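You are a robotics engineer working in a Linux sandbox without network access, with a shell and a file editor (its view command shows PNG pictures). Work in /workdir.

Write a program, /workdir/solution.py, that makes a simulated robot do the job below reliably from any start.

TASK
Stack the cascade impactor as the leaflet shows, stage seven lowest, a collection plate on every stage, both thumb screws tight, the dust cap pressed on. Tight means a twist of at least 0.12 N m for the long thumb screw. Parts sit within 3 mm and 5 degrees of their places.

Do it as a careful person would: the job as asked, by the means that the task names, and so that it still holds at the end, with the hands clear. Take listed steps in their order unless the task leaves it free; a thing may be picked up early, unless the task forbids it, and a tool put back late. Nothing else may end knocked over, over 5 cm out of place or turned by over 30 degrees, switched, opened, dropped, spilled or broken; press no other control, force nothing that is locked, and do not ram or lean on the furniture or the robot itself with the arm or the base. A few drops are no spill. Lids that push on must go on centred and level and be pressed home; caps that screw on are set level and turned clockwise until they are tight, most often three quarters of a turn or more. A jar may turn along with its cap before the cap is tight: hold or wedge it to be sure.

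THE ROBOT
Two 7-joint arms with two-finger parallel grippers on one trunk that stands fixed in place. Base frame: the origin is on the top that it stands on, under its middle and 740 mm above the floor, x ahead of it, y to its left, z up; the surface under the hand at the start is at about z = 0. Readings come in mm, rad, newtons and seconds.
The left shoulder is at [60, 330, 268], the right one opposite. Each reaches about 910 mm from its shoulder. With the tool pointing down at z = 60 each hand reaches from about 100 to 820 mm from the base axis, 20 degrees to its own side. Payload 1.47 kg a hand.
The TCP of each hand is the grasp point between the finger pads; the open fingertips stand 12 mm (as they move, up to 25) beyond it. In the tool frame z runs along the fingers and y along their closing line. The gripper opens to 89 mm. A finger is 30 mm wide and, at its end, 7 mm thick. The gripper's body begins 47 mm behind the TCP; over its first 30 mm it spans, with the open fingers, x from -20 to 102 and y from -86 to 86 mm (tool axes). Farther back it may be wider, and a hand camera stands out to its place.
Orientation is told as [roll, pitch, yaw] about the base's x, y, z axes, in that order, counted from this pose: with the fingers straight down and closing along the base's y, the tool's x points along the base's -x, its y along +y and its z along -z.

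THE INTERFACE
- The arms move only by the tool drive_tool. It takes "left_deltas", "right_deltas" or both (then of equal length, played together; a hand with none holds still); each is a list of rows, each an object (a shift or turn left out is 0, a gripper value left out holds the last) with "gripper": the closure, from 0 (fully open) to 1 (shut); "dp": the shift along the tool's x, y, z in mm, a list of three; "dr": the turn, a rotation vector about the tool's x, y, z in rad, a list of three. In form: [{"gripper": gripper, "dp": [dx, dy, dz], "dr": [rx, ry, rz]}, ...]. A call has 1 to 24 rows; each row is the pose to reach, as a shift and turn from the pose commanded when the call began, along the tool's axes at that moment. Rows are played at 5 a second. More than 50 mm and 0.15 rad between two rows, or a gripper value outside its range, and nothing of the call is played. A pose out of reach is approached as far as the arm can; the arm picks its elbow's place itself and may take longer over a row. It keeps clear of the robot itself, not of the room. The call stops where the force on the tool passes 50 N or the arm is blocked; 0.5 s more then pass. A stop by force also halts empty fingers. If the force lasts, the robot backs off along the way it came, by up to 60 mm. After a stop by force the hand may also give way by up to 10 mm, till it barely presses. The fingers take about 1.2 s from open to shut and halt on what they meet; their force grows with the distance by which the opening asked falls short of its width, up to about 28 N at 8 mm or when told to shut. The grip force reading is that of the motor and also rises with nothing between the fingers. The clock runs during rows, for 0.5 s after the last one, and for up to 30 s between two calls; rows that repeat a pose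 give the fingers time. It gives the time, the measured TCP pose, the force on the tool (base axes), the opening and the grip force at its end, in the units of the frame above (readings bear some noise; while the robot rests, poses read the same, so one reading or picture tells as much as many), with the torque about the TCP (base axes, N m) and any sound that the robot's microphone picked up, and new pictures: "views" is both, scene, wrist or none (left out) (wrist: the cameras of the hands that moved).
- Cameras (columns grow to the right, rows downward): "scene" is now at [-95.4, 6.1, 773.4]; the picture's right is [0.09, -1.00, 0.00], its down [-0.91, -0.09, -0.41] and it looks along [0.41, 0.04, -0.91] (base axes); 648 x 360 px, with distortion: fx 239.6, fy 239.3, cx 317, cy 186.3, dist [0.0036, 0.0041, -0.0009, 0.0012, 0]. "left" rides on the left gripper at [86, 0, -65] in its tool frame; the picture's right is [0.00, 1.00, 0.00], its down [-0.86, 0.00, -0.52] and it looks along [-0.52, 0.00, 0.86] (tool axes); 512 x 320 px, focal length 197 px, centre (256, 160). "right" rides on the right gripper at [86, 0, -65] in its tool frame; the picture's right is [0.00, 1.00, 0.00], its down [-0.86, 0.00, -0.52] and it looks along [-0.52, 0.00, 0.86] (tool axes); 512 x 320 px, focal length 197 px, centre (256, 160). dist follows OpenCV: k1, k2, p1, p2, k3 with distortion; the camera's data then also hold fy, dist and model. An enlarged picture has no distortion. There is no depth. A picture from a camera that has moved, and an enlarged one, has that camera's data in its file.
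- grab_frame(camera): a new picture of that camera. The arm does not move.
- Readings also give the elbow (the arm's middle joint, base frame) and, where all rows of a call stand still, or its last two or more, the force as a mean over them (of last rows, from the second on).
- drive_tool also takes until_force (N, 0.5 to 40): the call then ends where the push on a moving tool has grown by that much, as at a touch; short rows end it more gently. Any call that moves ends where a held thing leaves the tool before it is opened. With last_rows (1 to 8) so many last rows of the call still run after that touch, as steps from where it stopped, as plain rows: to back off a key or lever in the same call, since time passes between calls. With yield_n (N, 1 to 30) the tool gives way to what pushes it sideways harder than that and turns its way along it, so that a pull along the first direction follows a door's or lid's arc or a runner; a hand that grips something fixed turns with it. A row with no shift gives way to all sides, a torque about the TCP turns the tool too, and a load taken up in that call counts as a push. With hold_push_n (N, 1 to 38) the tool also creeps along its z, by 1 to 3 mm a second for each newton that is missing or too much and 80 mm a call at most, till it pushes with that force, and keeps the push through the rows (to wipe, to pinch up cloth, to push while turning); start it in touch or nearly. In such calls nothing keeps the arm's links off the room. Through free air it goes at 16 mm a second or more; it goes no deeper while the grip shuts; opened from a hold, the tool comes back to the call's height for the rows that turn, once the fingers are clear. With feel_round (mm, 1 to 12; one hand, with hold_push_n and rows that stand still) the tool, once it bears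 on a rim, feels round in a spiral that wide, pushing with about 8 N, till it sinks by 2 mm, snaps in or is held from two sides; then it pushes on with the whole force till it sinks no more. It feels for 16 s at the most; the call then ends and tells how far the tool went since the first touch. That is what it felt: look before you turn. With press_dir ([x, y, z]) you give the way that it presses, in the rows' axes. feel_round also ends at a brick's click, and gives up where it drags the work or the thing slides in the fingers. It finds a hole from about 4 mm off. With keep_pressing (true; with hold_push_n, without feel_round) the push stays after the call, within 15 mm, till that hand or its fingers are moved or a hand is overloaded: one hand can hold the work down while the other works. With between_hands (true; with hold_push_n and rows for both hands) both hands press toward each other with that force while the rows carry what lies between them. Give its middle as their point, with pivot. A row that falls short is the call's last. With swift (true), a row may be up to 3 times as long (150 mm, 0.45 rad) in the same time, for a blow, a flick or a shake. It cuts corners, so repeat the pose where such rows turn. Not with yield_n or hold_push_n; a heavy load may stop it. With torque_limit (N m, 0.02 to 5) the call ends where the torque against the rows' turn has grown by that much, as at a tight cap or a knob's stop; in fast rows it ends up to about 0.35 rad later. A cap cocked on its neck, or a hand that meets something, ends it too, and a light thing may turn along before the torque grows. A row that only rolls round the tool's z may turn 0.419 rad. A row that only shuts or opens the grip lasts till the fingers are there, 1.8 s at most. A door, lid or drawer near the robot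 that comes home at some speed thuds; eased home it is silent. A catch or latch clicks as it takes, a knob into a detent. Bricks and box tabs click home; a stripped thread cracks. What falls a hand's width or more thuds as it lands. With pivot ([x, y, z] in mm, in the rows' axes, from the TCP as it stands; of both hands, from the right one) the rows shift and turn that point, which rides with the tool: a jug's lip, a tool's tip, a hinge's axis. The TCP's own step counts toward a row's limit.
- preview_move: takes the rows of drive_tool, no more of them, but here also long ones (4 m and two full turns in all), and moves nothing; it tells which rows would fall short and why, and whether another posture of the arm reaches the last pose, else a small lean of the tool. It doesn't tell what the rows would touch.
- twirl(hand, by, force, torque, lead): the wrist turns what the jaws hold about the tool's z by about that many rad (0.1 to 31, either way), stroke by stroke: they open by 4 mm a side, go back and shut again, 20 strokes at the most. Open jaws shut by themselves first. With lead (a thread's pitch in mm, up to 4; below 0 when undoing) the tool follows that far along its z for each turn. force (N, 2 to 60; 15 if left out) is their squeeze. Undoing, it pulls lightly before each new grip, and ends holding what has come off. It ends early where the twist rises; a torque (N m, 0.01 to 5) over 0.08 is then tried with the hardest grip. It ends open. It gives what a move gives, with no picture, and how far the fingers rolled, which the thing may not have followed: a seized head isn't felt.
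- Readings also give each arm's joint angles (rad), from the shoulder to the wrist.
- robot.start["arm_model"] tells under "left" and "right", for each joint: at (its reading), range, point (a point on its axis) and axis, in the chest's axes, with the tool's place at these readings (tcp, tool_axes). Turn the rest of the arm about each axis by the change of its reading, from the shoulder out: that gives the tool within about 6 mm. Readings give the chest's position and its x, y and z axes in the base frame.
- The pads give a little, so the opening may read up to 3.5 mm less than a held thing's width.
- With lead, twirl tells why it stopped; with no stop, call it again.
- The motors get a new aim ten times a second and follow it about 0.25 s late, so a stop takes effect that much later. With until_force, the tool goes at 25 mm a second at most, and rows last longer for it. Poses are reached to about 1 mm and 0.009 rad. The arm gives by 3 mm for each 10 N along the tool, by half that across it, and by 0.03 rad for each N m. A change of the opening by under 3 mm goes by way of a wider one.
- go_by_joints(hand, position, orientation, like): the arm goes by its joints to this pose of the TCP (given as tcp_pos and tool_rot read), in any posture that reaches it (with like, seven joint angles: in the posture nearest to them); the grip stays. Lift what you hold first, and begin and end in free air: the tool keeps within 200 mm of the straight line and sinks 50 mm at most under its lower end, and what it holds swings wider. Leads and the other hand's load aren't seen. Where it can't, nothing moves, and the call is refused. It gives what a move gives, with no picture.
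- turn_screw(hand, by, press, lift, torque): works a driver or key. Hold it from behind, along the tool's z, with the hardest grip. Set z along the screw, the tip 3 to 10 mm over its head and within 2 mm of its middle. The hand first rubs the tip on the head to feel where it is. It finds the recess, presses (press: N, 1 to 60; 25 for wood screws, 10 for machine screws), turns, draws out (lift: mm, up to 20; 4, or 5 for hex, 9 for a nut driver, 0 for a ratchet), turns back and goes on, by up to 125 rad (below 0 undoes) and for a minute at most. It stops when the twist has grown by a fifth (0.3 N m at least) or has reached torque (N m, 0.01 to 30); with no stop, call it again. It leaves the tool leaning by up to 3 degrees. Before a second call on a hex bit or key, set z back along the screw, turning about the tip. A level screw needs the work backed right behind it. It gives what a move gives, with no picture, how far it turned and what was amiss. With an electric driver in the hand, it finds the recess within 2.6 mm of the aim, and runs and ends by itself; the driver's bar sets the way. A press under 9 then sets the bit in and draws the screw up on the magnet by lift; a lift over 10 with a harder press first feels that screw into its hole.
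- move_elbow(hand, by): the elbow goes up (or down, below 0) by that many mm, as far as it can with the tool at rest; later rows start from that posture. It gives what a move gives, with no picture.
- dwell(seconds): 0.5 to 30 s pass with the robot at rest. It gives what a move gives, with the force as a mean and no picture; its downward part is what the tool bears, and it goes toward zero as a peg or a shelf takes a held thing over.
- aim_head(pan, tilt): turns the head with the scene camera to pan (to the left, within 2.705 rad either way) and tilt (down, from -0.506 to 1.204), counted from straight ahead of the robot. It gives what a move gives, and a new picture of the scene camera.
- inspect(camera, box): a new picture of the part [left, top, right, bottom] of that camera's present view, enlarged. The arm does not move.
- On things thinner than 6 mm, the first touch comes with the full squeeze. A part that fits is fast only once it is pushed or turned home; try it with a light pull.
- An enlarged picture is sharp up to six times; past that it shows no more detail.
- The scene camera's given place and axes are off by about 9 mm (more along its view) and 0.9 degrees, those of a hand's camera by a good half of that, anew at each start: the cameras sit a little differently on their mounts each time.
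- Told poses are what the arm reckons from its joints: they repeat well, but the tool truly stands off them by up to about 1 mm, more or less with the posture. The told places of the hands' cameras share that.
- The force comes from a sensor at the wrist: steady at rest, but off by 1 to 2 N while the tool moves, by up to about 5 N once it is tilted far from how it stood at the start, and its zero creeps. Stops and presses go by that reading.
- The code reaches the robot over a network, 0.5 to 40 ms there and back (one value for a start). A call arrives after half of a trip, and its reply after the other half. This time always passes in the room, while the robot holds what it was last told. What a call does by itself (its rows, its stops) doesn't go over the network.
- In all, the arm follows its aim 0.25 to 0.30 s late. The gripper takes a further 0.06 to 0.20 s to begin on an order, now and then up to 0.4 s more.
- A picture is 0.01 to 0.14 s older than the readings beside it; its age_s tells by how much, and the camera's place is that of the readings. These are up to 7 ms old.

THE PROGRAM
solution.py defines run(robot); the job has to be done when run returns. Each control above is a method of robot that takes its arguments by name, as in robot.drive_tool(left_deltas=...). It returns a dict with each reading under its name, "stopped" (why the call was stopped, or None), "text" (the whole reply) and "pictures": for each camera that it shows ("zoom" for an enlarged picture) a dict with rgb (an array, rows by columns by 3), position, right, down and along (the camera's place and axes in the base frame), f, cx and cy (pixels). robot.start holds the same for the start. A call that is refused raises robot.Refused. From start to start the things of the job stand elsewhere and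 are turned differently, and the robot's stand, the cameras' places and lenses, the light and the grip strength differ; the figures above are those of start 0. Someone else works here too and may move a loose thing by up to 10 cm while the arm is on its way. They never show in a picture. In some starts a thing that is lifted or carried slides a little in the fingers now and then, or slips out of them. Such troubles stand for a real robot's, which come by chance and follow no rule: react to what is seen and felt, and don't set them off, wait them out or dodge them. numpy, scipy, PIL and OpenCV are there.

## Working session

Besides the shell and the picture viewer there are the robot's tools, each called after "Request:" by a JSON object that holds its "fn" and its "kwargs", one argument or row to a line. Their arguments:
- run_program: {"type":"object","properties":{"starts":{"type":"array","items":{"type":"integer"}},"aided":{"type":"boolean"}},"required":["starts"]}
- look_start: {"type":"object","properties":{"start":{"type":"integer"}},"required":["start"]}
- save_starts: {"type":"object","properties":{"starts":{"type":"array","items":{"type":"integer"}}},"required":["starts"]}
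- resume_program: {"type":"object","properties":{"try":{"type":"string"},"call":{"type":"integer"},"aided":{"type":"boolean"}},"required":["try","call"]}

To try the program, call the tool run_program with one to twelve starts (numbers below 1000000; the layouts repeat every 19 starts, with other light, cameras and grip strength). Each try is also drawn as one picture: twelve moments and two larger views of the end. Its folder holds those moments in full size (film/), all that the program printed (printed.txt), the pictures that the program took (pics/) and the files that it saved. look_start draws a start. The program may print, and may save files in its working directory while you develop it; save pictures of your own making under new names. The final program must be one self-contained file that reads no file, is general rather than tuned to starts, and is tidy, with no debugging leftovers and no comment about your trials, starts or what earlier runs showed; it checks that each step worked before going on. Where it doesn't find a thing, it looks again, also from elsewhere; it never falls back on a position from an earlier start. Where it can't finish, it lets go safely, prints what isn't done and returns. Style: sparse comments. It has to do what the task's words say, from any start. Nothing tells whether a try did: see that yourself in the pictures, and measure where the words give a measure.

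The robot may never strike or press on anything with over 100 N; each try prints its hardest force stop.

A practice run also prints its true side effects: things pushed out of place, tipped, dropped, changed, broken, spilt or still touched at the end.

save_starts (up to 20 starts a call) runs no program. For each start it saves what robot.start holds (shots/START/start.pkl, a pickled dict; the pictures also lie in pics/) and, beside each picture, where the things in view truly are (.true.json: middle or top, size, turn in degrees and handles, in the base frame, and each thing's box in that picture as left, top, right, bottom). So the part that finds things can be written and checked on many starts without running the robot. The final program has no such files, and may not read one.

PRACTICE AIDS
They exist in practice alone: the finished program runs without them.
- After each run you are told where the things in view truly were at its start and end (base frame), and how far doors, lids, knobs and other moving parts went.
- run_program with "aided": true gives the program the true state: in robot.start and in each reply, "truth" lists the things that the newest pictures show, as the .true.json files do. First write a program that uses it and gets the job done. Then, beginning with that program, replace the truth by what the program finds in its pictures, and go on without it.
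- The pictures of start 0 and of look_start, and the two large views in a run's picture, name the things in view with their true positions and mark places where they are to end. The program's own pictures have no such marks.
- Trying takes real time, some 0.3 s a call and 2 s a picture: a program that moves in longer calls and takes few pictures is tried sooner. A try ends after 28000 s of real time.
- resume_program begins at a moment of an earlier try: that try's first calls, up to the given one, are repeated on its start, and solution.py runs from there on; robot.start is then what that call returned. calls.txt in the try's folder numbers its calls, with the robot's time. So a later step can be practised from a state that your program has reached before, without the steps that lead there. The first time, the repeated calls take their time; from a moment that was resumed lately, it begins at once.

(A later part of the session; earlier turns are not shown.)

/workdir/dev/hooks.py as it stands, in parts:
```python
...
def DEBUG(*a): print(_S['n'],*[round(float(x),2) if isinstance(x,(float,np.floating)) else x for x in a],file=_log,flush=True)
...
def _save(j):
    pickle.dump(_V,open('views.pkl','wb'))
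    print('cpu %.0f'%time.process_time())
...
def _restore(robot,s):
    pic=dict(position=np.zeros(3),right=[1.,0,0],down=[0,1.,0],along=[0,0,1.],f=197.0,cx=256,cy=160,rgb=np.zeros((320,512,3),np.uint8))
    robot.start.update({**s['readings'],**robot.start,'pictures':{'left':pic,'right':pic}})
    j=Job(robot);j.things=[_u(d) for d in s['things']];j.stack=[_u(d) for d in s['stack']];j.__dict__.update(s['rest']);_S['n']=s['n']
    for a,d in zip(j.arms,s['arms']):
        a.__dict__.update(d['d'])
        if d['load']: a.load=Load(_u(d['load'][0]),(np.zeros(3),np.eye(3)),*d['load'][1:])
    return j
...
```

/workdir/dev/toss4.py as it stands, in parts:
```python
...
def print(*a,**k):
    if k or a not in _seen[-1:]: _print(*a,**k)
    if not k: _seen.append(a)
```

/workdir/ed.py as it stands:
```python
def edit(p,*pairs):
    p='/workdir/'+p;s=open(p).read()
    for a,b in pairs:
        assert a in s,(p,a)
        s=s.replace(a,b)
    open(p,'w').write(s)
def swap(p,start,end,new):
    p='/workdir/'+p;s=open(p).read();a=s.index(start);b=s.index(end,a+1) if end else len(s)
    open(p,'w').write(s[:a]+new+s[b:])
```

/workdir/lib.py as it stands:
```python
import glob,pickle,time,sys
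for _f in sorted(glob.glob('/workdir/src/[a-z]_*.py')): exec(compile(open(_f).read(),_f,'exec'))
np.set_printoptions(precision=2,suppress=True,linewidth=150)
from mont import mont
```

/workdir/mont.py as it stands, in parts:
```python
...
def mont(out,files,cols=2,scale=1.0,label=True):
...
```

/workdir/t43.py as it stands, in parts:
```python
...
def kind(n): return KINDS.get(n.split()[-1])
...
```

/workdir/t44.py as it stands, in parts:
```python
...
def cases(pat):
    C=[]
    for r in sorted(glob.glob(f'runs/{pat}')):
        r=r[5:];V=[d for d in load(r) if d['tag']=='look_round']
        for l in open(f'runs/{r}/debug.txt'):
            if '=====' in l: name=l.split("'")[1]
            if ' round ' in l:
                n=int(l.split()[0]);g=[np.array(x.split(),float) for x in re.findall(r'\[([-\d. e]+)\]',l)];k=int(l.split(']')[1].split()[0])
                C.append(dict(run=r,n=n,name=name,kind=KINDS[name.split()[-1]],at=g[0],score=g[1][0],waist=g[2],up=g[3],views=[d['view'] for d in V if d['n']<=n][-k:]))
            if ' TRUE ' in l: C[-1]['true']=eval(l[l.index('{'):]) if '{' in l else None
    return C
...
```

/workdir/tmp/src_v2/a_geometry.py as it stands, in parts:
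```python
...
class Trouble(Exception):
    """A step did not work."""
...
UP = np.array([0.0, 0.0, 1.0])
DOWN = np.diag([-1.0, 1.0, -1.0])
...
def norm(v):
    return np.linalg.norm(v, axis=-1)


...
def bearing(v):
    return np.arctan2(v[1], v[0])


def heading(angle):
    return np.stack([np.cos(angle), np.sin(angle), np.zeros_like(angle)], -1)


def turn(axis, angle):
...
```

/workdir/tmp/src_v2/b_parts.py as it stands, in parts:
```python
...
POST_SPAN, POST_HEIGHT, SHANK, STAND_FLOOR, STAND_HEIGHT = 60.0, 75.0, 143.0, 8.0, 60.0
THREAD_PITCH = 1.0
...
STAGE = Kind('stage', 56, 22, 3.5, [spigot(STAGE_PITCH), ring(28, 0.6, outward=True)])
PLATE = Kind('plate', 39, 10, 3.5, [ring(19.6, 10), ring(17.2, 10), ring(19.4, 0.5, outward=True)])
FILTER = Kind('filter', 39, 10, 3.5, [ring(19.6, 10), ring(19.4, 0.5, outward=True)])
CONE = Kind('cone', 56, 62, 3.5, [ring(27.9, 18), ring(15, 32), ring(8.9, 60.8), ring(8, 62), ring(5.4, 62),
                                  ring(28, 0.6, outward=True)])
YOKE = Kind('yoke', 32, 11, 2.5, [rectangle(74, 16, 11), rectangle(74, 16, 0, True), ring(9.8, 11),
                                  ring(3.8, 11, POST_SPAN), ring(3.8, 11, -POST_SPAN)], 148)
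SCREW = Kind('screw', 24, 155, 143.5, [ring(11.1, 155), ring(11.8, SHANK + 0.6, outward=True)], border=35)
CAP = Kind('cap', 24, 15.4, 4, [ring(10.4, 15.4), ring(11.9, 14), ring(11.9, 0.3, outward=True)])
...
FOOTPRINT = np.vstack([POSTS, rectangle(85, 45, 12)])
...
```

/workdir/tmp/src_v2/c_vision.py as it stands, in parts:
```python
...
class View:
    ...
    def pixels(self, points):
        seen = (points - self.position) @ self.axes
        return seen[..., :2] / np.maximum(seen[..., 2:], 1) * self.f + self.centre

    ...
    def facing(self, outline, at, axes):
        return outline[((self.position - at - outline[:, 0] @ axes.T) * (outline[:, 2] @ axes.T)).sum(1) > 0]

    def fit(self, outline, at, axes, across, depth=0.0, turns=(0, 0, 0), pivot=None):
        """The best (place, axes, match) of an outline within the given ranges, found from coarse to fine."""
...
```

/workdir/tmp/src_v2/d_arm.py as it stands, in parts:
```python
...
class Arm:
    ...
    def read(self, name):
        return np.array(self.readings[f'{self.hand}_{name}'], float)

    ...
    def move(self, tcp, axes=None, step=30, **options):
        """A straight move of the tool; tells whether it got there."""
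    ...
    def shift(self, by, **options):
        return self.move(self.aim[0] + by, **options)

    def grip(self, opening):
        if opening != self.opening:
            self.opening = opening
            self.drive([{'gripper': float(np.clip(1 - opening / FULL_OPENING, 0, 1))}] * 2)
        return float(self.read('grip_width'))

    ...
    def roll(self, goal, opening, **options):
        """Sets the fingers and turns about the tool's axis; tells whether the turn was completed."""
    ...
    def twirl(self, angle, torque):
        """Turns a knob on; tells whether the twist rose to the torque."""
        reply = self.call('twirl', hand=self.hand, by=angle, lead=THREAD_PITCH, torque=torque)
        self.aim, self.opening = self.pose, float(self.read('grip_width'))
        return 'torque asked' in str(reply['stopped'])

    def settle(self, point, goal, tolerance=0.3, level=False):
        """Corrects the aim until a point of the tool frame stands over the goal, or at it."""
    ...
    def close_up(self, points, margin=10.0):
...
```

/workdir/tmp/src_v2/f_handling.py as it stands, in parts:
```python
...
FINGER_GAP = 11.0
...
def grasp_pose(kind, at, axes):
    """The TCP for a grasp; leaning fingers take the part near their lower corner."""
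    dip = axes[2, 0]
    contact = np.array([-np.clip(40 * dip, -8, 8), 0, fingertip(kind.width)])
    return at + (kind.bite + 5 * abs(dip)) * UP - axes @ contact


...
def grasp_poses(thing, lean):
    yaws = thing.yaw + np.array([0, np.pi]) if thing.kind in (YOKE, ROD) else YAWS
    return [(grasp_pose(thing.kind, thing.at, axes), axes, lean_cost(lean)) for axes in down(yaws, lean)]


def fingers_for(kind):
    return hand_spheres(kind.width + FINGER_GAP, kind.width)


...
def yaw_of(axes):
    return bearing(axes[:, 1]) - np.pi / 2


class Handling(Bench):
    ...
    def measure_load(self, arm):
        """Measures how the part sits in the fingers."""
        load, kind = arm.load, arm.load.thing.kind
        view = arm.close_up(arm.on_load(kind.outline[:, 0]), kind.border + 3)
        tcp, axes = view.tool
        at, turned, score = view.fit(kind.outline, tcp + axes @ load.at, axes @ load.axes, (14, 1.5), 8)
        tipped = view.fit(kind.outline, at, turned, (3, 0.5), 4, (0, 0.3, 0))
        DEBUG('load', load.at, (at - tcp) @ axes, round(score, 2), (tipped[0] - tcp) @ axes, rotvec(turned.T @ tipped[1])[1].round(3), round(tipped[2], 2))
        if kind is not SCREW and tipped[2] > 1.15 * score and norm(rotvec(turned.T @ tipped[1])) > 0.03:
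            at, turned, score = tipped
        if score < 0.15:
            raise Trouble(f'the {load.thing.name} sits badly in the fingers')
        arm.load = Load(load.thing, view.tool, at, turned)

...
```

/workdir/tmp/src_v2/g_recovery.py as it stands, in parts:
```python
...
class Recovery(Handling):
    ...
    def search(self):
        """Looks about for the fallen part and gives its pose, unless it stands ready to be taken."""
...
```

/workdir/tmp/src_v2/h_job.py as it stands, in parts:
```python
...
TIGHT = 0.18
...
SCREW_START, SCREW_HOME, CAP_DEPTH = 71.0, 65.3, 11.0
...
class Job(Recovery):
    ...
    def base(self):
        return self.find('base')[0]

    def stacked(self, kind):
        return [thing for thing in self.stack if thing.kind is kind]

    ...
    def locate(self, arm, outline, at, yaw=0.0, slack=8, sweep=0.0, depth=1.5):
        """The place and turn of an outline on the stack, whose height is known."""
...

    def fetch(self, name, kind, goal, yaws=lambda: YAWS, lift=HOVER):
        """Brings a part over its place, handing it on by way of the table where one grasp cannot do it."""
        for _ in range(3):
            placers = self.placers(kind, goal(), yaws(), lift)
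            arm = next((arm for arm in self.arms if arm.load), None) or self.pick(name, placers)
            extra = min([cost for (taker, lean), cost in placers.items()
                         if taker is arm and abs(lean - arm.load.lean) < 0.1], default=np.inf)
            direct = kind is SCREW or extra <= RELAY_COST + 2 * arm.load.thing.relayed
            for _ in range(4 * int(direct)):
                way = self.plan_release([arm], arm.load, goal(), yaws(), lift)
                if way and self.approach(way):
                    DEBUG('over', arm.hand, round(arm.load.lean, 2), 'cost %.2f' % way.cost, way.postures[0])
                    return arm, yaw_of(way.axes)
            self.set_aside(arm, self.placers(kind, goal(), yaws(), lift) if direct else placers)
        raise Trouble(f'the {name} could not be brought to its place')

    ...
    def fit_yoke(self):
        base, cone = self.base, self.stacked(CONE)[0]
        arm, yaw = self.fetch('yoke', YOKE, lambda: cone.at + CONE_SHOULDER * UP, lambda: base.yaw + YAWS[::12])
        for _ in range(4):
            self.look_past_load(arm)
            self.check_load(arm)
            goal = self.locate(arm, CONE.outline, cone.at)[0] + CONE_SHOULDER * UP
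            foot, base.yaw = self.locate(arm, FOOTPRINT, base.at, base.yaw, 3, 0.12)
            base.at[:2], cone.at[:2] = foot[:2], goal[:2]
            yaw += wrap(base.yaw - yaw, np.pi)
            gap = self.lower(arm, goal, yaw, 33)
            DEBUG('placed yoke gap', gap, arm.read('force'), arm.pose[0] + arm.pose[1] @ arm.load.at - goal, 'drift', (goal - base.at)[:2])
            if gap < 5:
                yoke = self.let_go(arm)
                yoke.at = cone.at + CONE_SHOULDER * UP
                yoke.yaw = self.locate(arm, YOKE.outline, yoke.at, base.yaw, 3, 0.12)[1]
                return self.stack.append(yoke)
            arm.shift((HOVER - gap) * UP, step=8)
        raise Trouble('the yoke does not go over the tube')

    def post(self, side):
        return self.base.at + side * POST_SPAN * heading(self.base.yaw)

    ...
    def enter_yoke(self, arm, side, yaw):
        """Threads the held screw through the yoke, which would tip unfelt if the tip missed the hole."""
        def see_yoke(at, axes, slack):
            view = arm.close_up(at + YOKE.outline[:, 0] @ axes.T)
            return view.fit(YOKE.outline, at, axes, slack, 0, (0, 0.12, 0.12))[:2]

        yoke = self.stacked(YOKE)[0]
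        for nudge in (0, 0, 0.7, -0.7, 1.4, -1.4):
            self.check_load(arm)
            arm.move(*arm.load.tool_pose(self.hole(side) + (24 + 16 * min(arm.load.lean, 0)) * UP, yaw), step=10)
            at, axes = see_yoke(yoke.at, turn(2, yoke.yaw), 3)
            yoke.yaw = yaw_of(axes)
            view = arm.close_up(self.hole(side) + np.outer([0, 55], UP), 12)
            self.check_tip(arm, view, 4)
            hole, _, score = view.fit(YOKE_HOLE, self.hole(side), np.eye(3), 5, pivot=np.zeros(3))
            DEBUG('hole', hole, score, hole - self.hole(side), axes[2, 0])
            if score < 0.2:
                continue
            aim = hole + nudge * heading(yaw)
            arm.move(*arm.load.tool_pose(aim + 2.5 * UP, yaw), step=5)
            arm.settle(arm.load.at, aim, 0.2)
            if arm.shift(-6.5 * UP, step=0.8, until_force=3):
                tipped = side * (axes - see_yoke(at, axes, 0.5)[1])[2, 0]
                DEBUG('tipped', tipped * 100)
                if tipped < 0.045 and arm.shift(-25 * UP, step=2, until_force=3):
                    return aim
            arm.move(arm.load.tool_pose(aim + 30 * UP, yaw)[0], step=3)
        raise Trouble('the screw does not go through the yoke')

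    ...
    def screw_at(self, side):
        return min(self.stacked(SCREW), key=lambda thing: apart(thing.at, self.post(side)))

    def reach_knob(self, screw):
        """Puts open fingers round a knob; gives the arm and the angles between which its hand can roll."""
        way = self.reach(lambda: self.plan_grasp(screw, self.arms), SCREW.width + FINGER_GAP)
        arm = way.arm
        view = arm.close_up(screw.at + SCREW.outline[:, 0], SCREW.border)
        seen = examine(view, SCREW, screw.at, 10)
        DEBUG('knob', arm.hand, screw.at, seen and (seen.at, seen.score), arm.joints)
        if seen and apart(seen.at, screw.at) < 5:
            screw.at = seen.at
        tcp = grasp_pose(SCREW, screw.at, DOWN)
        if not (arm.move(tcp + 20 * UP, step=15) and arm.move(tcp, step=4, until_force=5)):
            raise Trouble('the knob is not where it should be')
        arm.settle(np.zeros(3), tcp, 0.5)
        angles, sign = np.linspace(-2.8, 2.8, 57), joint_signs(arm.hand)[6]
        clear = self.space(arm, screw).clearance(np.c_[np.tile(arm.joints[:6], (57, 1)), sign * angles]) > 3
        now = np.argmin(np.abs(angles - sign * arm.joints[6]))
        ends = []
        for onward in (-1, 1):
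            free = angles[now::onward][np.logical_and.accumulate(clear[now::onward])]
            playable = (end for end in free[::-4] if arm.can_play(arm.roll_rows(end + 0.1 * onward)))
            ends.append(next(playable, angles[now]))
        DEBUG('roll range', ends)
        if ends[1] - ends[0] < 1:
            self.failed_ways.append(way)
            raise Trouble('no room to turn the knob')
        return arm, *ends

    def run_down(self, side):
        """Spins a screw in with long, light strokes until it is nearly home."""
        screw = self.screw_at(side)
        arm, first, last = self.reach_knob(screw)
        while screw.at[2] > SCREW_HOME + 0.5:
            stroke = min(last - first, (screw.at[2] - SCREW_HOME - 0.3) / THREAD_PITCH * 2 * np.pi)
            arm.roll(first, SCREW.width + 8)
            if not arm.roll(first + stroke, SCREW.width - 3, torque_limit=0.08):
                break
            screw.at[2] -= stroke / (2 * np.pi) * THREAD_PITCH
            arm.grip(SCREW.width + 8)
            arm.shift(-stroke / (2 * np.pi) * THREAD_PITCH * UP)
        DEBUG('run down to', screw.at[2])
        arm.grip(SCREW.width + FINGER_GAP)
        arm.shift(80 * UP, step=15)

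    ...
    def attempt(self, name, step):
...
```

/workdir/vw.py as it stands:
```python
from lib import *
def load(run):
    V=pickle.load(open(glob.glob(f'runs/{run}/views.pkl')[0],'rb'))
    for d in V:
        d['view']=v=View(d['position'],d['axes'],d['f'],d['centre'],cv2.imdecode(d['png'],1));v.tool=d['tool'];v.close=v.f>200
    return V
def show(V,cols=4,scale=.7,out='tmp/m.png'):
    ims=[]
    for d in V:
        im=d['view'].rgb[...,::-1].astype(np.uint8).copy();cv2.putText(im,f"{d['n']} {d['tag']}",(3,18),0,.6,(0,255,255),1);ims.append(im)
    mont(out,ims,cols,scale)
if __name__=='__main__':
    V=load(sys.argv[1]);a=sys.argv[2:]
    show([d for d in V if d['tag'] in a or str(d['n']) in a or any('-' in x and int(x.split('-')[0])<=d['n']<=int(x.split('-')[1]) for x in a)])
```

```bash
cd /workdir; cat src/e_bench.py
```

```text
# ---------------------------------------------------------------- the bench: what stands where, and ways through it

HEAD_TILT = 1.2
HOVER = 115.0
PARTS = (['base', 'filter', 'cone', 'yoke', 'cap', 'screw', 'screw'] + ['plate'] * len(STAGE_ORDER)
         + [f'{colour} stage' for colour in STAGE_ORDER])


def hand_fits(tool, low, high, axes, blocks, margin=1.0):
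    hand = np.linspace(low, high, 9)[:, None] + tool[:, :3] @ axes.T
    return (block_distance(hand, blocks) - tool[:, 3]).min() > margin


def way_up(thing, axes):
    """How a hand comes and goes, for each mm of height: along its fingers where a part lies free on the table."""
    return axes[:, 2] / axes[2, 2] if thing and thing.at[2] < 1 else UP


def crowding(gap):
    return np.where(gap > 1, 10 / (np.clip(gap, 1, 30) + 2), np.inf)


class Way:
    """How an arm works at a tool pose: its postures from there up, and where the other arm parks."""

    def __init__(self, arm, cost, tcp, axes, tool, postures):
        self.arm, self.cost, self.tcp, self.axes, self.tool, self.postures = arm, cost, tcp, axes, tool, postures
        self.park = None


class Bench:
    def __init__(self, robot):
        self.readings = dict(robot.start)
        self.arms = [Arm(robot, hand, self.readings) for hand in SIDE]
        self.call = self.arms[0].call
        self.things, self.fixtures, self.screw_stand, self.stack = [], [], [], []
        self.leaflet = self.cells = self.unseen = self.fallen = None
        self.fell_at = 300 * heading(0)
        self.failed_ways = []
        self.on_table = [np.zeros(3)]

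    def other(self, arm):
        return self.arms[arm is self.arms[0]]

    def named(self, name):
        return [thing for thing in self.things if thing.name == name]

    def blocks(self, without=None):
        loose = [b for thing in self.things + self.stack if thing is not without for b in thing.blocks()]
        return MAST_FOOT + ARM_FEET + self.fixtures + self.screw_stand + loose

    def body(self, arm):
        centres, radii = arm_spheres(arm.hand, arm.joints, arm.spheres())
        radii[COLUMN - 1] = SHOULDER_RADIUS
        return np.c_[centres[0], radii]

    def space(self, arm, without=None):
        return Space(arm.hand, arm.spheres(), self.blocks(without), np.vstack([self.body(self.other(arm)), MAST]))

    def go(self, arm, q):
        if np.abs(q - arm.joints).max() < 0.12 and norm(tool_pose(arm.hand, q)[0] - arm.pose[0]) < 4:
            return
        tcp, axes = arm.aim
        if eased(axes) is not axes:
            arm.move(tcp, eased(axes))
        for _ in range(3):
            if all(arm.jump(step) for step in self.space(arm).route(arm.joints, q)):
                return
        raise Blocked(f'the {arm.hand} arm does not take the posture')

    def parks(self, arm):
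        """Folded postures that are clear of the room, the nearest first."""
        q = PARKED + np.arange(-2.8, 2.81, 0.2)[:, None] * np.eye(7)[0]
        q = q[Space(arm.hand, arm.spheres(), self.blocks(), MAST).clearance(q) > 20]
        return q[np.argsort(np.abs(q[:, 0] - arm.joints[0]))]

    def make_room(self, way):
        """Chooses the other arm's posture for a way."""
        centres, radii = arm_spheres(way.arm.hand, way.postures, way.tool)
        centres, radii = centres.reshape(-1, 3), np.tile(radii, len(centres))
        other = self.other(way.arm)
        parks = self.parks(other)
        bodies, sizes = arm_spheres(other.hand, parks, other.spheres())
        by_the_mast = parks[:, 0] > 1.5
        room = np.minimum(sphere_gap(bodies[:, COLUMN:], sizes[COLUMN:], centres, radii), 140 - 85 * by_the_mast)
        way.park = parks[np.argmax(room > 0.9 * room.max() - 3)]
        way.cost += crowding(leeway(room.max())) - crowding(np.inf)

    def plan(self, arms, poses, tool, lift=HOVER, without=None, raised=0.0):
        """The best way to one of the poses (tcp, axes, cost), straight down from above, or None."""
        blocks, ways = self.blocks(without), []
        heights = np.linspace(raised, lift, 4)
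        for arm in arms:
            fixed = np.vstack([self.body(self.other(arm))[:COLUMN], MAST])
            space = Space(arm.hand, tool, blocks, fixed)
            for tcp, axes, cost in poses:
                stops = tcp + np.outer(heights, way_up(without, axes))
                if not hand_fits(tool, stops[0], stops[-1], axes, blocks):
                    continue
                q = postures(arm.hand, stops[-1], eased(axes))
                q = q[ordinary(q)]
                q = q[np.argsort(awkwardness(q))[::2]]
                track = q[:, None]
                for stop in stops[-2 if eased(axes) is axes else -1::-1] if lift else []:
                    if len(track):
                        q, reached = follow(arm.hand, track[:, 0], stop, axes)
                        track = np.concatenate([q[:, None], track], 1)[reached]
                if len(track):
                    gaps = space.clearance(track.reshape(-1, 7)).reshape(len(track), -1).min(1)
                    costs = cost + (awkwardness(track[:, 0]) + awkwardness(track[:, -1])) / 2
                    for failed in self.failed_ways:
                        if failed.arm is arm and norm(failed.tcp - tcp) < 30:
                            costs += 2 * np.exp(-norm(track[:, -1] - failed.postures[-1]) ** 2)
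                            costs += 0.2 + 0.3 * (failed.axes[:, 2] @ axes[:, 2] > 0.99)
                    costs += crowding(gaps)
                    ways += [Way(arm, costs[k], tcp, axes, tool, track[k]) for k in np.argsort(costs)[:7:3]
                             if costs[k] < np.inf]
        best = None
        for way in sorted(ways, key=lambda w: w.cost)[:40]:
            if best and way.cost > best.cost - 0.05:
                break
            self.make_room(way)
            if way.cost < (best.cost if best else np.inf):
                best = way
        return best

    def approach(self, way):
        """Brings the arm to the top of a way; tells whether it is there and can go down."""
        arm = way.arm
        for by_way_of_park in (False, True):
            with suppress(Blocked):
                if by_way_of_park:
                    self.withdraw(arm)
                self.go(self.other(arm), way.park)
                self.go(arm, way.postures[-1])
                if len(way.postures) == 1 or arm.reaches(way.tcp, way.axes):
                    return True
                break
        DEBUG('FAILED WAY', arm.hand, way.tcp, way.postures[-1], way.cost)
        self.failed_ways.append(way)
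        return False

    def withdraw(self, arm):
        """Parks an arm where it is out of the other's way."""
        parks = self.parks(arm)
        parks = parks[np.argsort(np.sin(parks[:, 0]) > 0.5, kind='stable')]
        for park in parks[self.space(arm).clearance(parks) > 10][:7:2]:
            with suppress(Blocked):
                return self.go(arm, park)
        raise Blocked(f'the {arm.hand} arm cannot withdraw')

    # looking

    def in_sight(self, view, points, spheres):
        rays, centres = points - view.position, spheres[:, :3] - view.position
        along = np.maximum(unit(rays) @ centres.T, 0)
        outside = norm(centres) > spheres[:, 3] + 20
        hidden = ((norm(centres) ** 2 - along ** 2 < spheres[:, 3] ** 2) & (along < norm(rays)[:, None]) & outside)
        heights = np.maximum(np.array([0, 30, 55, 100, 160, 230])[:, None], points[:, 2])
        steps = points + rays * ((heights - points[:, 2]) / np.minimum(rays[:, 2], -1))[..., None]
        walls = self.fixtures + MAST_FOOT
        return view.frames(points) & ~hidden.any(1) & (block_distance(steps, walls).min(0) > -5)

    def covered(self, view, cells, spheres, zoom=1):
        """The places at which a view would show a part whole and large enough."""
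        good = legible(view, cells, zoom)
        for corner in 24 * grid([-1, 1], [-1, 1], [0.3]):
            good[good] = self.in_sight(view, cells[good] + corner, spheres)
        return good

    def screens(self):
        """Spheres that hide what lies behind them."""
        stack = [np.r_[thing.at + 9 * UP, 30] for thing in self.stack if thing.kind in (STAGE, CONE, YOKE)]
        knobs = [np.r_[thing.at + 135 * UP, 17] for thing in self.things + self.stack if thing.kind is SCREW]
        return np.vstack([self.body(arm) for arm in self.arms] + [MAST] + stack + knobs)

    def scan(self, view, rough):
        """Brings the map up to date with what a view shows."""
        spheres = self.screens()
        self.unseen[self.covered(view, self.cells, spheres)] *= 0.03
        self.things = [thing for thing in self.things if rough or thing.kind in (BASE, SCREW)
                       or not self.covered(view, thing.at[None], spheres)[0] or not bare(view, thing.at, 30)]
        for found in detect(view, lambda points: self.in_sight(view, points, spheres), 25 if rough else 5)[::-1]:
            found.rough = rough
            self.note(found)

    def note(self, found):
        if self.stack and (found.kind is BASE or overlap(found, self.named('base')[0])):
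            return
        if found.kind is FILTER and self.stack:
            found.kind = PLATE
        if found.kind is not FILTER and self.lacking(found.name) < 1:
            return
        rivals = [thing for thing in self.things if (thing.kind is SCREW) == (found.kind is SCREW) and (
            overlap(thing, found) or found.resembles(thing) and apart(thing.at, found.at) < 36)]
        if self.fallen and found.resembles(self.fallen) and found.kind is not SCREW:
            if not any(found.resembles(thing) for thing in rivals):
                return
        if not all(found.outranks(thing) for thing in rivals):
            return
        if found.kind in (PLATE, FILTER):
            found.filter_votes += 0.9 * sum(thing.filter_votes for thing in rivals)
            found.kind = FILTER if found.filter_votes > 0 and not self.stack else PLATE
        found.relayed = any(thing.relayed for thing in rivals)
        self.things = [thing for thing in self.things if thing not in rivals] + [found]
        if found.kind not in (PLATE, FILTER):
            near = [thing for thing in self.named(found.name) if apart(thing.at, found.at) < 190 or thing.kind is BASE]
            for moved in near[::-1][self.lacking(found.name):]:
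                self.things.remove(moved)
        screws = [thing.at * [1, 1, 0] for thing in self.named('screw')]
        if len(screws) == 2 and abs(apart(*screws) - 70) < 15:
            self.screw_stand = [block(np.mean(screws, 0), STAND_FLOOR, 3, (60, 35), bearing(screws[1] - screws[0]))]
            self.screw_stand += [block(at, STAND_HEIGHT, 12) for at in screws]

    def lacking(self, name):
        """How many parts of this name should still be on the table."""
        used = self.stack + [arm.load.thing for arm in self.arms if arm.load]
        return PARTS.count(name) - sum(thing.name == name for thing in used)

    def mosaic(self, whole, zoom, take):
        """One large view, pieced together from enlarged pictures."""
        view = View(whole.position, whole.axes, whole.f * zoom, (whole.centre + 0.5) * zoom - 0.5,
                    cv2.resize(whole.rgb, None, fx=zoom, fy=zoom, interpolation=cv2.INTER_CUBIC))
        size = whole.size / zoom * 1.06
        for corner in grid(*np.linspace(0, whole.size - size, zoom).T):
            tile = take(np.r_[corner, corner + size].astype(int).tolist())
            scale = view.f / tile.f
            warp = np.c_[np.eye(2) * scale, view.centre - (tile.centre - 3) * scale]
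            sharp = cv2.warpAffine(tile.rgb[3:-3, 3:-3], warp, tuple(view.size.tolist()), borderValue=[np.nan] * 3)
            inside = ~np.isnan(sharp)
            view.rgb[inside] = sharp[inside] * view.rgb[inside].mean() / sharp[inside].mean()
        return view

    def overview(self, pan):
        """What the head sees, at the camera's own size and enlarged."""
        view = View.of(self.call('aim_head', pan=pan, tilt=HEAD_TILT)['pictures']['scene'])
        sharp = self.mosaic(view, 3, lambda box: View.of(
            self.call('inspect', camera='scene', box=box)['pictures']['zoom']))
        view.rgb = cv2.resize(sharp.rgb, tuple(view.size.tolist()), interpolation=cv2.INTER_AREA)
        return view, sharp

    def survey(self):
        for arm in self.arms:
            azimuth = bearing(arm.pose[0] - shoulder(arm.hand)) * joint_signs(arm.hand)[0]
            arm.jump(DRAWN_IN + [azimuth, 0, 0, 0, 0, 0, arm.joints[6]])
            arm.jump(PARKED + azimuth * np.eye(7)[0])
        for pan in (0.0, 0.5, -0.5):
            view, sharp = self.overview(pan)
            leaflet = self.leaflet = find_leaflet(view)
            if leaflet:
                break
        else:
            raise Trouble('the leaflet and the wall behind it are not in sight')
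        wall, facing = find_wall(view, *leaflet)
        self.fixtures = leaflet_blocks(*leaflet) + [block(wall + 500 * heading(facing), 2000, 0, (500, 2000), facing)]
        cells = grid(np.arange(-330, 880, 30.0), np.arange(-930, 931, 30.0), [0.0])
        in_reach = np.min([apart(cells, shoulder(hand)) for hand in SIDE], 0) < 800
        on_table = ((wall - cells) @ heading(facing) < TABLE_DEPTH) & (block_distance(cells, self.blocks()) > 10)
        self.cells = cells[in_reach & on_table]
        self.unseen = np.ones(len(self.cells))
        self.scan(sharp, True)
        for _ in range(8):
            if all(len(self.named(name)) >= PARTS.count(name) for name in PARTS):
                break
            self.look_elsewhere()
        self.on_table += [thing.at for thing in self.things] + [leaflet[0]]

    def look_elsewhere(self):
        """Looks with a hand's camera from where it shows the most of what is least known; gives the view."""
        places = np.array([thing.at for thing in self.things] + self.on_table)
        weights = self.unseen * (np.exp(-apart(self.cells[:, None], places).min(1) / 90) + 0.01)
        likely = np.argsort(-weights)[:160]
        outlooks = []
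        for arm in self.arms:
            fixed = np.vstack([self.body(a)[:COLUMN] for a in self.arms] + [MAST])
            tool = arm.spheres()
            for azimuth, radius, twist in grid(np.arange(-2.8, 2.9, 0.4), [240, 370, 500], [-1.5, 0, 1.5]):
                tcp = shoulder(arm.hand) * [1, 1, 0] + radius * heading(azimuth) + 330 * UP
                axes = down(azimuth + np.pi + twist)
                spheres = np.vstack([fixed, np.c_[tcp + tool[:, :3] @ axes.T, tool[:, 3]]])
                shown = likely[self.covered(arm.camera(tcp, axes), self.cells[likely], spheres, 2)]
                outlooks.append((weights[shown].sum(), arm, tcp, axes, shown))
        for _, arm, tcp, axes, shown in sorted(outlooks, key=lambda outlook: -outlook[0]):
            way = self.plan([arm], [(tcp, axes, 0)], arm.spheres(), 0)
            if way and way.cost < 1.2 and self.approach(way):
                self.unseen[shown] *= 0.5
                view = self.mosaic(arm.picture(), 2, arm.picture)
                self.scan(view, not arm.calibrated)
                return view
        return None
```

```bash
cd /workdir; sed -n '/seen yoke/,/seen screw/p' runs/037_start225/debug.txt | grep -v "\* drive" | cut -c1-170 | head -50; OMP_NUM_THREADS=1 python3 - <<'E'
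from vw import *
V=load('037_start225')
L=[d for d in V if d['load'] and d['load'][0]=='yoke']
show(L[:3]+[d for d in L[3:] if d['tag']=='measure_load'],4,.7)
E
```

```text
477 seen yoke left [315.63 470.73   0.  ] ('yoke', array([315.97, 471.43,   0.98]), 0.66) cost 0.32 [-0.54 -0.11  0.04  2.88  0.01  0.37  0.21]
483 grip True 32.0 22.1 [-0.3 -0.3 -0.8] [ 0.15 -0.16  0.35]
486 over left 0.0 cost 0.85 [ 1.06 -0.73 -0.16  2.65 -0.11  1.22 -1.4 ]
488 load [-0.   0.  27.4] [ 2.13 -0.71 27.56] 0.19 [ 2.68 -0.71 27.51] -0.01 0.22
489 locate [232.99 124.36 160.  ] [-0.44 -0.24  0.94] 0.0 0.55
490 locate [233.55 123.76   0.  ] [ 0.61  1.01 -0.16] 0.0 0.27
494 placed yoke gap 29.3 [0.2 0.3 0. ] [ 0.11 -0.01 29.3 ] drift [-1.62 -0.66]
497 load [ 2.13 -0.71 27.56] [ 2.79 -0.7  27.7 ] 0.22 [ 2.74 -0.7  27.67] -0.0 0.22
498 locate [232.55 124.12 160.  ] [-0.08  0.14  0.7 ] 0.0 0.54
499 locate [234.17 124.78   0.  ] [-0.53  0.31  0.27] -0.0 0.28
503 placed yoke gap 29.3 [-0.2  0.1 -0.1] [ 0.51 -0.21 29.3 ] drift [-1.17 -0.83]
506 load [ 2.79 -0.7  27.7 ] [ 2.72 -0.7  27.72] 0.22 [ 1.76 -0.71 27.95] 0.0 0.22
507 locate [232.47 124.26 160.  ] [0.09 0.14 1.01] 0.0 0.54
508 locate [233.64 125.09   0.  ] [ 0.43 -0.07  0.  ] 0.0 0.29
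512 placed yoke gap 28.97 [0.  0.6 0.2] [ 0.68 -0.39 28.97] drift [-1.51 -0.62]
515 load [ 2.72 -0.7  27.72] [ 2.72 -0.7  27.72] 0.22 [ 2.6  -0.71 27.76] -0.01 0.23
516 locate [232.56 124.4  160.  ] [ 0.08 -0.07  0.94] 0.0 0.54
517 locate [234.07 125.02   0.  ] [-0.19  0.22  0.37] -0.0 0.28
525 placed yoke gap 28.94 [-0.2  0.2  0.1] [-0.5   0.08 28.94] drift [-1.24 -0.91]
526 TROUBLE yoke the yoke does not go over the tube
531 load [ 2.72 -0.7  27.72] [10.3  -0.62 30.45] 0.16 [ 9.75 -0.54 28.1 ] -0.05 0.21
536 aside [376.  34.   0.] 0.31 0.34
542 review [232.63 124.33 222.  ] [232.83 123.93 223.5 ] 0.77 0.77 0.62
550 seen yoke right [406.29  -0.16   0.  ] ('yoke', array([406.07,   0.29,  -0.55]), 0.64) cost 0.46 [ 0.54  0.38  0.22  2.21 -0.15  0.57 -1.43]
556 grip True 32.0 22.2 [-0.2 -0.4  0.7] [ 0.01 -0.68 -0.15]
560 over right 0.0 cost 0.77 [ 0.69  0.06  0.53  1.98 -0.04  1.11  0.47]
562 load [ 0.51  0.   26.9 ] [ 0.1   0.23 26.69] 0.51 [-0.07  0.26 26.86] -0.0 0.52
563 locate [232.63 124.33 160.  ] [ 0.92 -0.1   0.8 ] 0.0 0.63
564 locate [233.88 125.24   0.  ] [-0.72 -1.35 -0.54] -0.0 0.4
576 placed yoke gap -0.39 [0.2 0.  0.9] [ 0.1   0.28 -0.39] drift [0.39 0.34]
579 locate [233.55 124.23 192.  ] [-0.18  0.28  0.13] -0.0 0.59
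579 STATE
580 route 60 61 46 4
586 seen screw right [ -12.81 -109.8     8.  ] ('screw', array([ -24.26, -111.01,    8.46]), 0.53) cost 0.94 [ 1.93 -0.86 -0.04  2.87 -0.03  1.13 -0.7 ]
```

View /workdir/tmp/m.png

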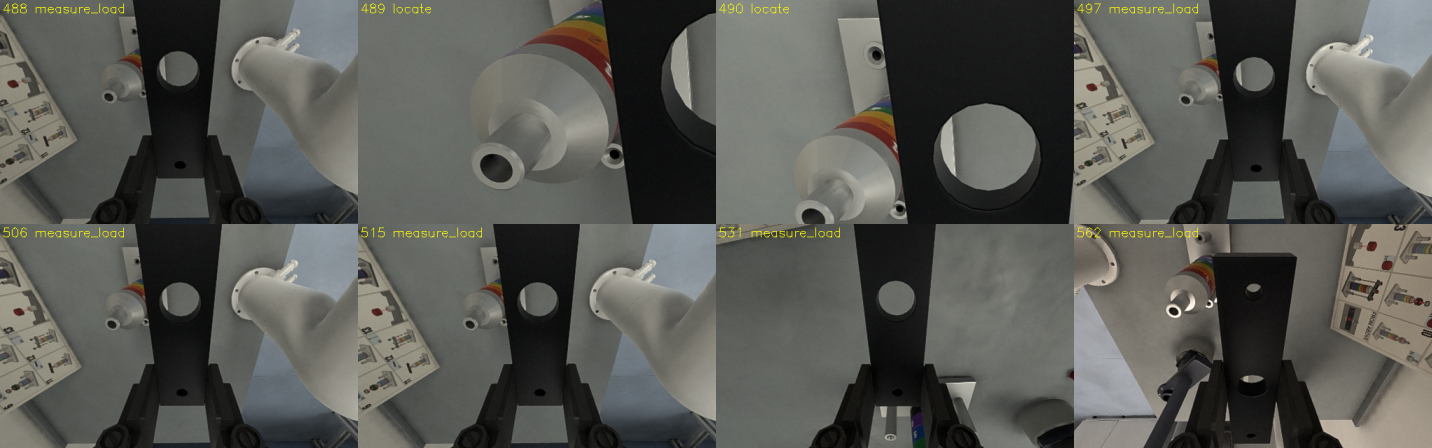

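```bash
cd /workdir; OMP_NUM_THREADS=1 python3 - <<'E'
from vw import *
for r in ['037_start225','037_start221','037_start226','036_start210','037_start230']:
  for d in load(r):
    if d['tag']=='measure_load' and d['load'][0] not in('screw',):
        name,at,ax=d['load'];kind={'filter':FILTER,'plate':PLATE,'cone':CONE,'yoke':YOKE,'cap':CAP}.get(name,STAGE)
        v=d['view'];v.close=True;tcp,axes=v.tool;o=[]
        for reach in (14,max(14,.4*kind.length)):
            a,t,s=v.fit(kind.outline,tcp+axes@at,axes@ax,(reach,1.5),8);o+=[(a-tcp)@axes,round(s,2)]
        if norm(o[0]-o[2])>.4 or o[1]<.3: print(r,d['n'],name,*o)
E
```

```text
037_start225 488 yoke [ 2.13 -0.71 27.56] 0.19 [56.63 -0.71 27.39] 0.33
037_start225 497 yoke [ 2.79 -0.7  27.7 ] 0.22 [56.67 -0.67 27.44] 0.34
037_start225 506 yoke [ 2.72 -0.7  27.72] 0.22 [56.75 -0.69 27.11] 0.34
037_start225 515 yoke [ 2.72 -0.7  27.72] 0.22 [56.73 -0.66 27.11] 0.34
037_start225 531 yoke [10.3  -0.62 30.45] 0.16 [56.78 -0.6  30.77] 0.27
037_start226 650 plate [ 0.95  0.17 26.89] 0.44 [ 0.62  0.13 27.16] 0.44
036_start210 158 purple stage [ 4.54  1.49 33.2 ] 0.04 [ 7.41  1.54 32.57] 0.05
036_start210 428 cone [-0.13  0.2  25.78] 0.28 [-0.21  0.2  25.85] 0.28
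```

```bash
cd /workdir; python3 - <<'E'
from ed import *
edit('src/f_handling.py',("axes @ load.axes, (14, 1.5), 8)","axes @ load.axes, (kind.length / 2, 1.5), 8)"))
edit('src/h_job.py',
("""    def fetch(self, name, kind""","""    def locate_posts(self, arm):
        foot, self.base.yaw = self.locate(arm, FOOTPRINT, self.base.at, self.base.yaw, 5, 0.12)
        self.base.at[:2] = foot[:2]

    def fetch(self, name, kind"""),
("""            foot, base.yaw = self.locate(arm, FOOTPRINT, base.at, base.yaw, 3, 0.12)
            base.at[:2], cone.at[:2] = foot[:2], goal[:2]
""","""            self.locate_posts(arm)
            cone.at[:2] = goal[:2]
"""),
("see_yoke(yoke.at, turn(2, yoke.yaw), 3)","see_yoke(yoke.at, turn(2, yoke.yaw), 5)"),
("            yoke.yaw = yaw_of(axes)\n","            yoke.at[:2], yoke.yaw = at[:2], yaw_of(axes)\n"),
)
swap('src/h_job.py','    def reach_knob(','        angles, sign =','''    def see_knob(self, arm, screw, depth):
        """Corrects a screw's place if its knob shows clearly, and gives the TCP for a grip on it."""
        view = arm.close_up(screw.at + SCREW.outline[:, 0], SCREW.border)
        at, _, score = view.fit(SCREW.outline, screw.at, np.eye(3), 8, depth)
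        DEBUG('knob', arm.hand, at, at - screw.at, score, (at - self.base.at)[:2] - POST_SPAN * heading(self.base.yaw)[:2] * np.sign((at - self.base.at) @ heading(self.base.yaw)))
        if score > 0.25:
            screw.at = at
        return grasp_pose(SCREW, screw.at, DOWN)

    def reach_knob(self, screw):
        """Puts open fingers round a knob; gives the arm and the angles between which its hand can roll."""
        inward = heading(bearing(self.base.at - screw.at))
        # from over the yoke the camera would not see the post
        poses = [(tcp, axes, 0.6 * (axes[:, 0] @ inward > 0.4)) for tcp, axes, _ in grasp_poses(screw, 0.0)]
        way = self.reach(partial(self.plan, self.arms, poses, fingers_for(SCREW), 80, screw), SCREW.width + FINGER_GAP)
        arm = way.arm
        with suppress(Trouble):
            self.locate_posts(arm)
        tcp = self.see_knob(arm, screw, 1)
        if not (arm.move(tcp + 20 * UP, step=15) and arm.move(tcp, step=4, until_force=5)):
            raise Trouble('the knob is not where it should be')
''')
swap('src/h_job.py','    def run_down(','        arm.grip(SCREW.width + FINGER_GAP)\n        arm.shift(50 * UP','''    def wind_back(self, arm, screw, angle):
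        """Rolls the open hand back for a new stroke and centres it on the knob, lest it rock the stack."""
        arm.roll(angle, SCREW.width + FINGER_GAP)
        tcp = self.see_knob(arm, screw, 3)
        arm.move(tcp)
        arm.settle(np.zeros(3), tcp, 0.5)

    def run_down(self, side):
        """Spins a screw in with long, light strokes until it is nearly home."""
        screw = self.screw_at(side)
        arm, first, last = self.reach_knob(screw)
        for _ in np.arange(0, 70, last - first):
            self.wind_back(arm, screw, first)
            stroke = min(last - first, (screw.at[2] - SCREW_HOME - 0.3) / THREAD_PITCH * 2 * np.pi)
            if screw.at[2] > SCREW_START - 1:
                # the thread takes only while the screw stands plumb
                arm.grip(SCREW.width - 3)
                arm.shift((self.post(side) - screw.at) * [1, 1, 0], step=1, until_force=5)
            free = stroke > 0 and arm.roll(first + stroke, SCREW.width - 3, torque_limit=0.08)
            screw.at[2] -= free * stroke / (2 * np.pi) * THREAD_PITCH
            if not free or stroke < last - first:
                break
        else:
            raise Trouble('the thread does not take')
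        DEBUG('run down to', screw.at[2])
        arm.grip(SCREW.width + FINGER_GAP)
        arm.shift(80 * UP, step=15)

    def tighten(self, side):
        screw = self.screw_at(side)
        arm, first, last = self.reach_knob(screw)
        turned, tight = 0, False
        while turned < 45 and not tight:
            self.wind_back(arm, screw, first + 0.3)
            tight = arm.twirl(last - first - 0.5, TIGHT if turned < 20 else 0.8 * TIGHT)
            turned += last - first - 0.5
''')
E
cat > dev/res.py <<'E'
def run(robot):
    j=_restore(robot,STATE)
    try:
        for a in j.arms: a.aim=a.pose
        steps=j.steps();k=len(j.stack)+1+(len(j.stacked(SCREW))==2)
        for name,step in steps[k:]:
            j.attempt(name,step)
        print('DONE')
    except Exception: print(traceback.format_exc()[-700:])
    _save(j)
E
python3 build.py dev/hooks.py runs/037_start222/state641.pkl dev/res.py; ls runs/037_start227/state6* runs/037_start224/state6*; sed -n '639,644p' runs/037_start222/calls.txt | cut -c1-150
```

```text
2437 lines
runs/037_start224/state619.pkl
runs/037_start224/state654.pkl
runs/037_start224/state67.pkl
runs/037_start224/state688.pkl
runs/037_start227/state623.pkl
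runs/037_start227/state659.pkl
runs/037_start227/state694.pkl
639 821.1 s drive_tool
640 822.4 s drive_tool
641 824.2 s drive_tool
642 826.0 s drive_tool
643 827.9 s go_by_joints
644 829.6 s go_by_joints
```

Request:
{"fn": "resume_program", "kwargs": {
  "try": "037_start222",
  "call": 641
}}

```text
start 222: the program ran to its end; ended at 1071 s after 150 calls; force stops 0; side effects: none; picture: runs/038_start222/film.png
truly, at the start (base frame, mm): impactor base middle [337.0, -226.0, 38.0], turned -47.0 degrees; backup filter middle [415.0, -42.0, 5.0], turned -138.0 degrees; black jet stage middle [210.0, -39.0, 11.0], turned -37.0 degrees; collection plate middle [250.0, -339.0, 5.0], turned 37.0 degrees; purple jet stage middle [468.0, -102.0, 11.0], turned -97.0 degrees; collection plate middle [468.0, -305.0, 5.0], turned 156.0 degrees; blue jet stage middle [284.0, 24.0, 11.0], turned 9.0 degrees; collection plate middle [656.0, -267.0, 5.0], turned -84.0 degrees; green jet stage middle [256.0, -110.0, 11.0], turned -46.0 degrees; collection plate middle [777.0, -366.0, 5.0], turned -171.0 degrees; yellow jet stage middle [153.0, -245.0, 11.0], turned 172.0 degrees; collection plate middle [574.0, -426.0, 5.0], turned 154.0 degrees; orange jet stage middle [94.0, 112.0, 11.0], turned 35.0 degrees; collection plate middle [502.0, -502.0, 5.0], turned 14.0 degrees; red jet stage middle [99.0, -102.0, 11.0], turned 20.0 degrees; collection plate middle [506.0, -377.0, 5.0], turned -173.0 degrees
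truly, at the end (base frame, mm): impactor base middle [337.0, -226.0, 38.0], turned -48.0 degrees; backup filter middle [336.0, -228.0, 41.0], turned -124.0 degrees; black jet stage middle [336.0, -227.0, 45.0], turned -7.0 degrees; purple jet stage middle [336.0, -227.0, 63.0], turned -128.0 degrees; collection plate middle [337.0, -227.0, 77.0], turned 170.0 degrees; blue jet stage middle [337.0, -227.0, 81.0], turned 9.0 degrees; collection plate middle [337.0, -226.0, 149.0], turned -70.0 degrees; green jet stage middle [337.0, -226.0, 99.0], turned -152.0 degrees; collection plate middle [337.0, -227.0, 167.0], turned 160.0 degrees; yellow jet stage middle [337.0, -227.0, 117.0], turned 111.0 degrees; collection plate middle [337.0, -226.0, 113.0], turned -177.0 degrees; orange jet stage middle [337.0, -227.0, 135.0], turned -41.0 degrees; red jet stage middle [337.0, -227.0, 153.0], turned 65.0 degrees; collection plate middle [337.0, -227.0, 95.0], turned -143.0 degrees; inlet cone middle [336.0, -227.0, 191.0], turned 0.0 degrees; clamp yoke middle [335.0, -228.0, 197.0], turned -48.0 degrees
DONE
cpu 7
```

```bash
cd /workdir; d=$(ls -d runs/038*); echo $d; grep -v "stopped in row" $d/debug.txt | cut -c1-150
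```

```text
runs/038_start222
643 locate [ 333.95 -226.24    0.  ] [ 0.77 -2.18  0.  ] -0.01 0.42
644 knob right [ 297.3  -181.78   70.  ] [ 0.46  0.12 -1.  ] 0.34 [2.47 1.82]
648 roll range [-2.8, 2.8]
650 knob right [ 301.73 -180.66   73.  ] [4.43 1.12 3.  ] 0.33 [6.9  2.94]
656 knob right [ 293.98 -186.69   75.11] [-7.75 -6.02  3.  ] 0.32 [-0.85 -3.08]
663 knob right [ 295.74 -183.89   71.6 ] [ 1.76  2.8  -2.61] 0.44 [ 0.9  -0.29]
670 knob right [ 294.93 -183.64   70.78] [-0.81  0.25  0.07] 0.45 [ 0.1  -0.03]
678 knob right [ 294.9  -183.85   70.81] [-0.03 -0.21  0.93] 0.47 [ 0.06 -0.24]
685 knob right [ 295.16 -183.73   69.92] [0.26 0.12 0.  ] 0.47 [ 0.32 -0.13]
689 knob right [ 295.04 -183.88   68.36] [-0.12 -0.15 -0.67] 0.47 [ 0.2  -0.28]
693 knob right [ 295.19 -183.55   67.65] [0.15 0.33 0.18] 0.5 [0.35 0.05]
698 knob right [ 295.14 -184.16   67.72] [-0.04 -0.61  0.96] 0.46 [ 0.31 -0.56]
702 knob right [ 295.24 -183.92   66.26] [ 0.1   0.24 -0.58] 0.5 [ 0.41 -0.32]
709 run down to 65.6
714 locate [ 334.72 -228.42    0.  ] [-0.18 -0.51 -0.01] 0.0 0.38
715 knob right [ 295.19 -183.21   66.6 ] [-0.05  0.71  1.  ] 0.57 [0.6  0.96]
719 roll range [-2.8, 2.8]
721 knob right [ 294.95 -183.81   65.8 ] [-0.24 -0.6  -0.8 ] 0.48 [0.37 0.37]
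723    * twirl right fingers rolled: 0.035 | strokes: 2 | stopped: the twist at the wrist rose to the torque asked for
729 tight True 5.1 proud -0.15
734 locate [ 334.54 -228.94    0.  ] [-0.46  1.4  -1.5 ] 0.0 0.32
735 knob right [ 375.26 -272.55   66.65] [-0.8  -1.37  1.  ] 0.68 [ 1.19 -0.29]
739 roll range [-2.8, 2.8]
741 knob right [ 375.38 -273.14   66.86] [ 0.12 -0.58  0.21] 0.58 [ 1.32 -0.87]
746    * twirl right fingers rolled: 5.096 | strokes: 2
748 knob right [ 375.22 -273.04   65.61] [-0.16  0.1  -1.26] 0.58 [ 1.16 -0.77]
750    * twirl right fingers rolled: 1.518 | strokes: 3 | stopped: the twist at the wrist rose to the torque asked for
756 tight True 10.2 proud -0.25
762 seen cap right [ 603.59 -322.42    0.  ] ('cap', array([ 602.39, -322.54,    1.3 ]), 0.65) cost 0.31 [ 0.05  0.53 -0.04  1.94  0.03  0.68 -0.01]
768 grip True 24.0 28.7 [ 0.1 -0.3  0.4] [0.44 0.46 0.28]
771 over right 0.0 cost 0.90 [ 0.36 -0.63 -0.    2.54 -0.    1.23  0.1 ]
772 load [-0.38  0.   29.2 ] [-0.59 -0.11 28.67] 0.43 [-0.93 -0.12 28.81] -0.01 0.49
773 locate [ 335.91 -225.85  222.  ] [-1.45 -1.73  0.  ] 0.0 0.65
779 cap 2.03 [-0.2 -0.5  1.2]
780    * drive_tool right heard: snap
785 locate [ 334.46 -227.58  211.  ] [-0.26 -0.09  0.  ] 0.0 0.46
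790 pressed 0.25 [-5.9 -3.9 23.7]
```

```bash
cd /workdir; cat > t52.py <<'E'
from vw import *
import re
def knobs(r):
    V=[d for d in load(r) if d['tag']=='see_knob'];T=open(f'runs/{r}/debug.txt').read()
    for d in V:
        m=re.search(rf"^{d['n']} knob \w+ \[([^\]]*)\] \[([^\]]*)\]",T,re.M)
        if m: d['at']=np.array(m.group(1).split(),float);d['prior']=d['at']-np.array(m.group(2).split(),float);d['run']=r;yield d
def draw(d,at,outline=SCREW.outline,K=2):
    v=d['view'];im=cv2.resize(np.clip(v.rgb*2,0,255)[...,::-1].astype(np.uint8),None,fx=K,fy=K,interpolation=cv2.INTER_CUBIC)
    for p in v.pixels(at+v.facing(outline,at,np.eye(3))[:,0]): cv2.circle(im,tuple(((p+.5)*K).astype(int).tolist()),1,(0,255,0),-1)
    c=((v.pixels(at+152*UP)+.5)*K).astype(int);im=np.pad(im,((200,200),(200,200),(0,0)))[c[1]+50:c[1]+350,c[0]+50:c[0]+350].copy()
    cv2.putText(im,str(d['n']),(3,18),0,.6,(0,255,255),1);return im
if __name__=='__main__':
    ims=[]
    for d in knobs(sys.argv[1]):
        a,_,s=d['view'].fit(SCREW.outline,d['prior'],np.eye(3),10,10);print(d['n'],int(d['view'].f),d['at'],a,round(s,2))
        ims.append(draw(d,d['at']))
    mont('tmp/m.png',ims[:15],5,1)
E
OMP_NUM_THREADS=1 python3 t52.py 038_start222
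```

```text
644 542 [ 297.3  -181.78   70.  ] [ 299.88 -180.32   76.42] 0.47
650 432 [ 301.73 -180.66   73.  ] [ 300.43 -181.31   74.32] 0.39
656 467 [ 293.98 -186.69   75.11] [ 293.69 -186.67   75.33] 0.32
663 438 [ 295.74 -183.89   71.6 ] [ 295.69 -183.9    71.63] 0.44
670 448 [ 294.93 -183.64   70.78] [ 294.91 -183.66   70.8 ] 0.45
678 441 [ 294.9  -183.85   70.81] [ 295.   -183.85   70.67] 0.46
685 441 [ 295.16 -183.73   69.92] [ 295.09 -183.72   69.95] 0.47
689 442 [ 295.04 -183.88   68.36] [ 294.89 -183.87   68.56] 0.47
693 438 [ 295.19 -183.55   67.65] [ 295.14 -183.53   67.67] 0.5
698 442 [ 295.14 -184.16   67.72] [ 295.17 -184.15   67.71] 0.46
702 440 [ 295.24 -183.92   66.26] [ 295.03 -183.9    66.5 ] 0.5
715 534 [ 295.19 -183.21   66.6 ] [ 295.26 -183.19   66.76] 0.57
721 467 [ 294.95 -183.81   65.8 ] [ 294.95 -183.8    65.79] 0.48
735 520 [ 375.26 -272.55   66.65] [ 375.68 -272.91   67.68] 0.7
741 391 [ 375.38 -273.14   66.86] [ 375.39 -273.13   66.86] 0.58
748 377 [ 375.22 -273.04   65.61] [ 375.22 -273.05   65.63] 0.58
```

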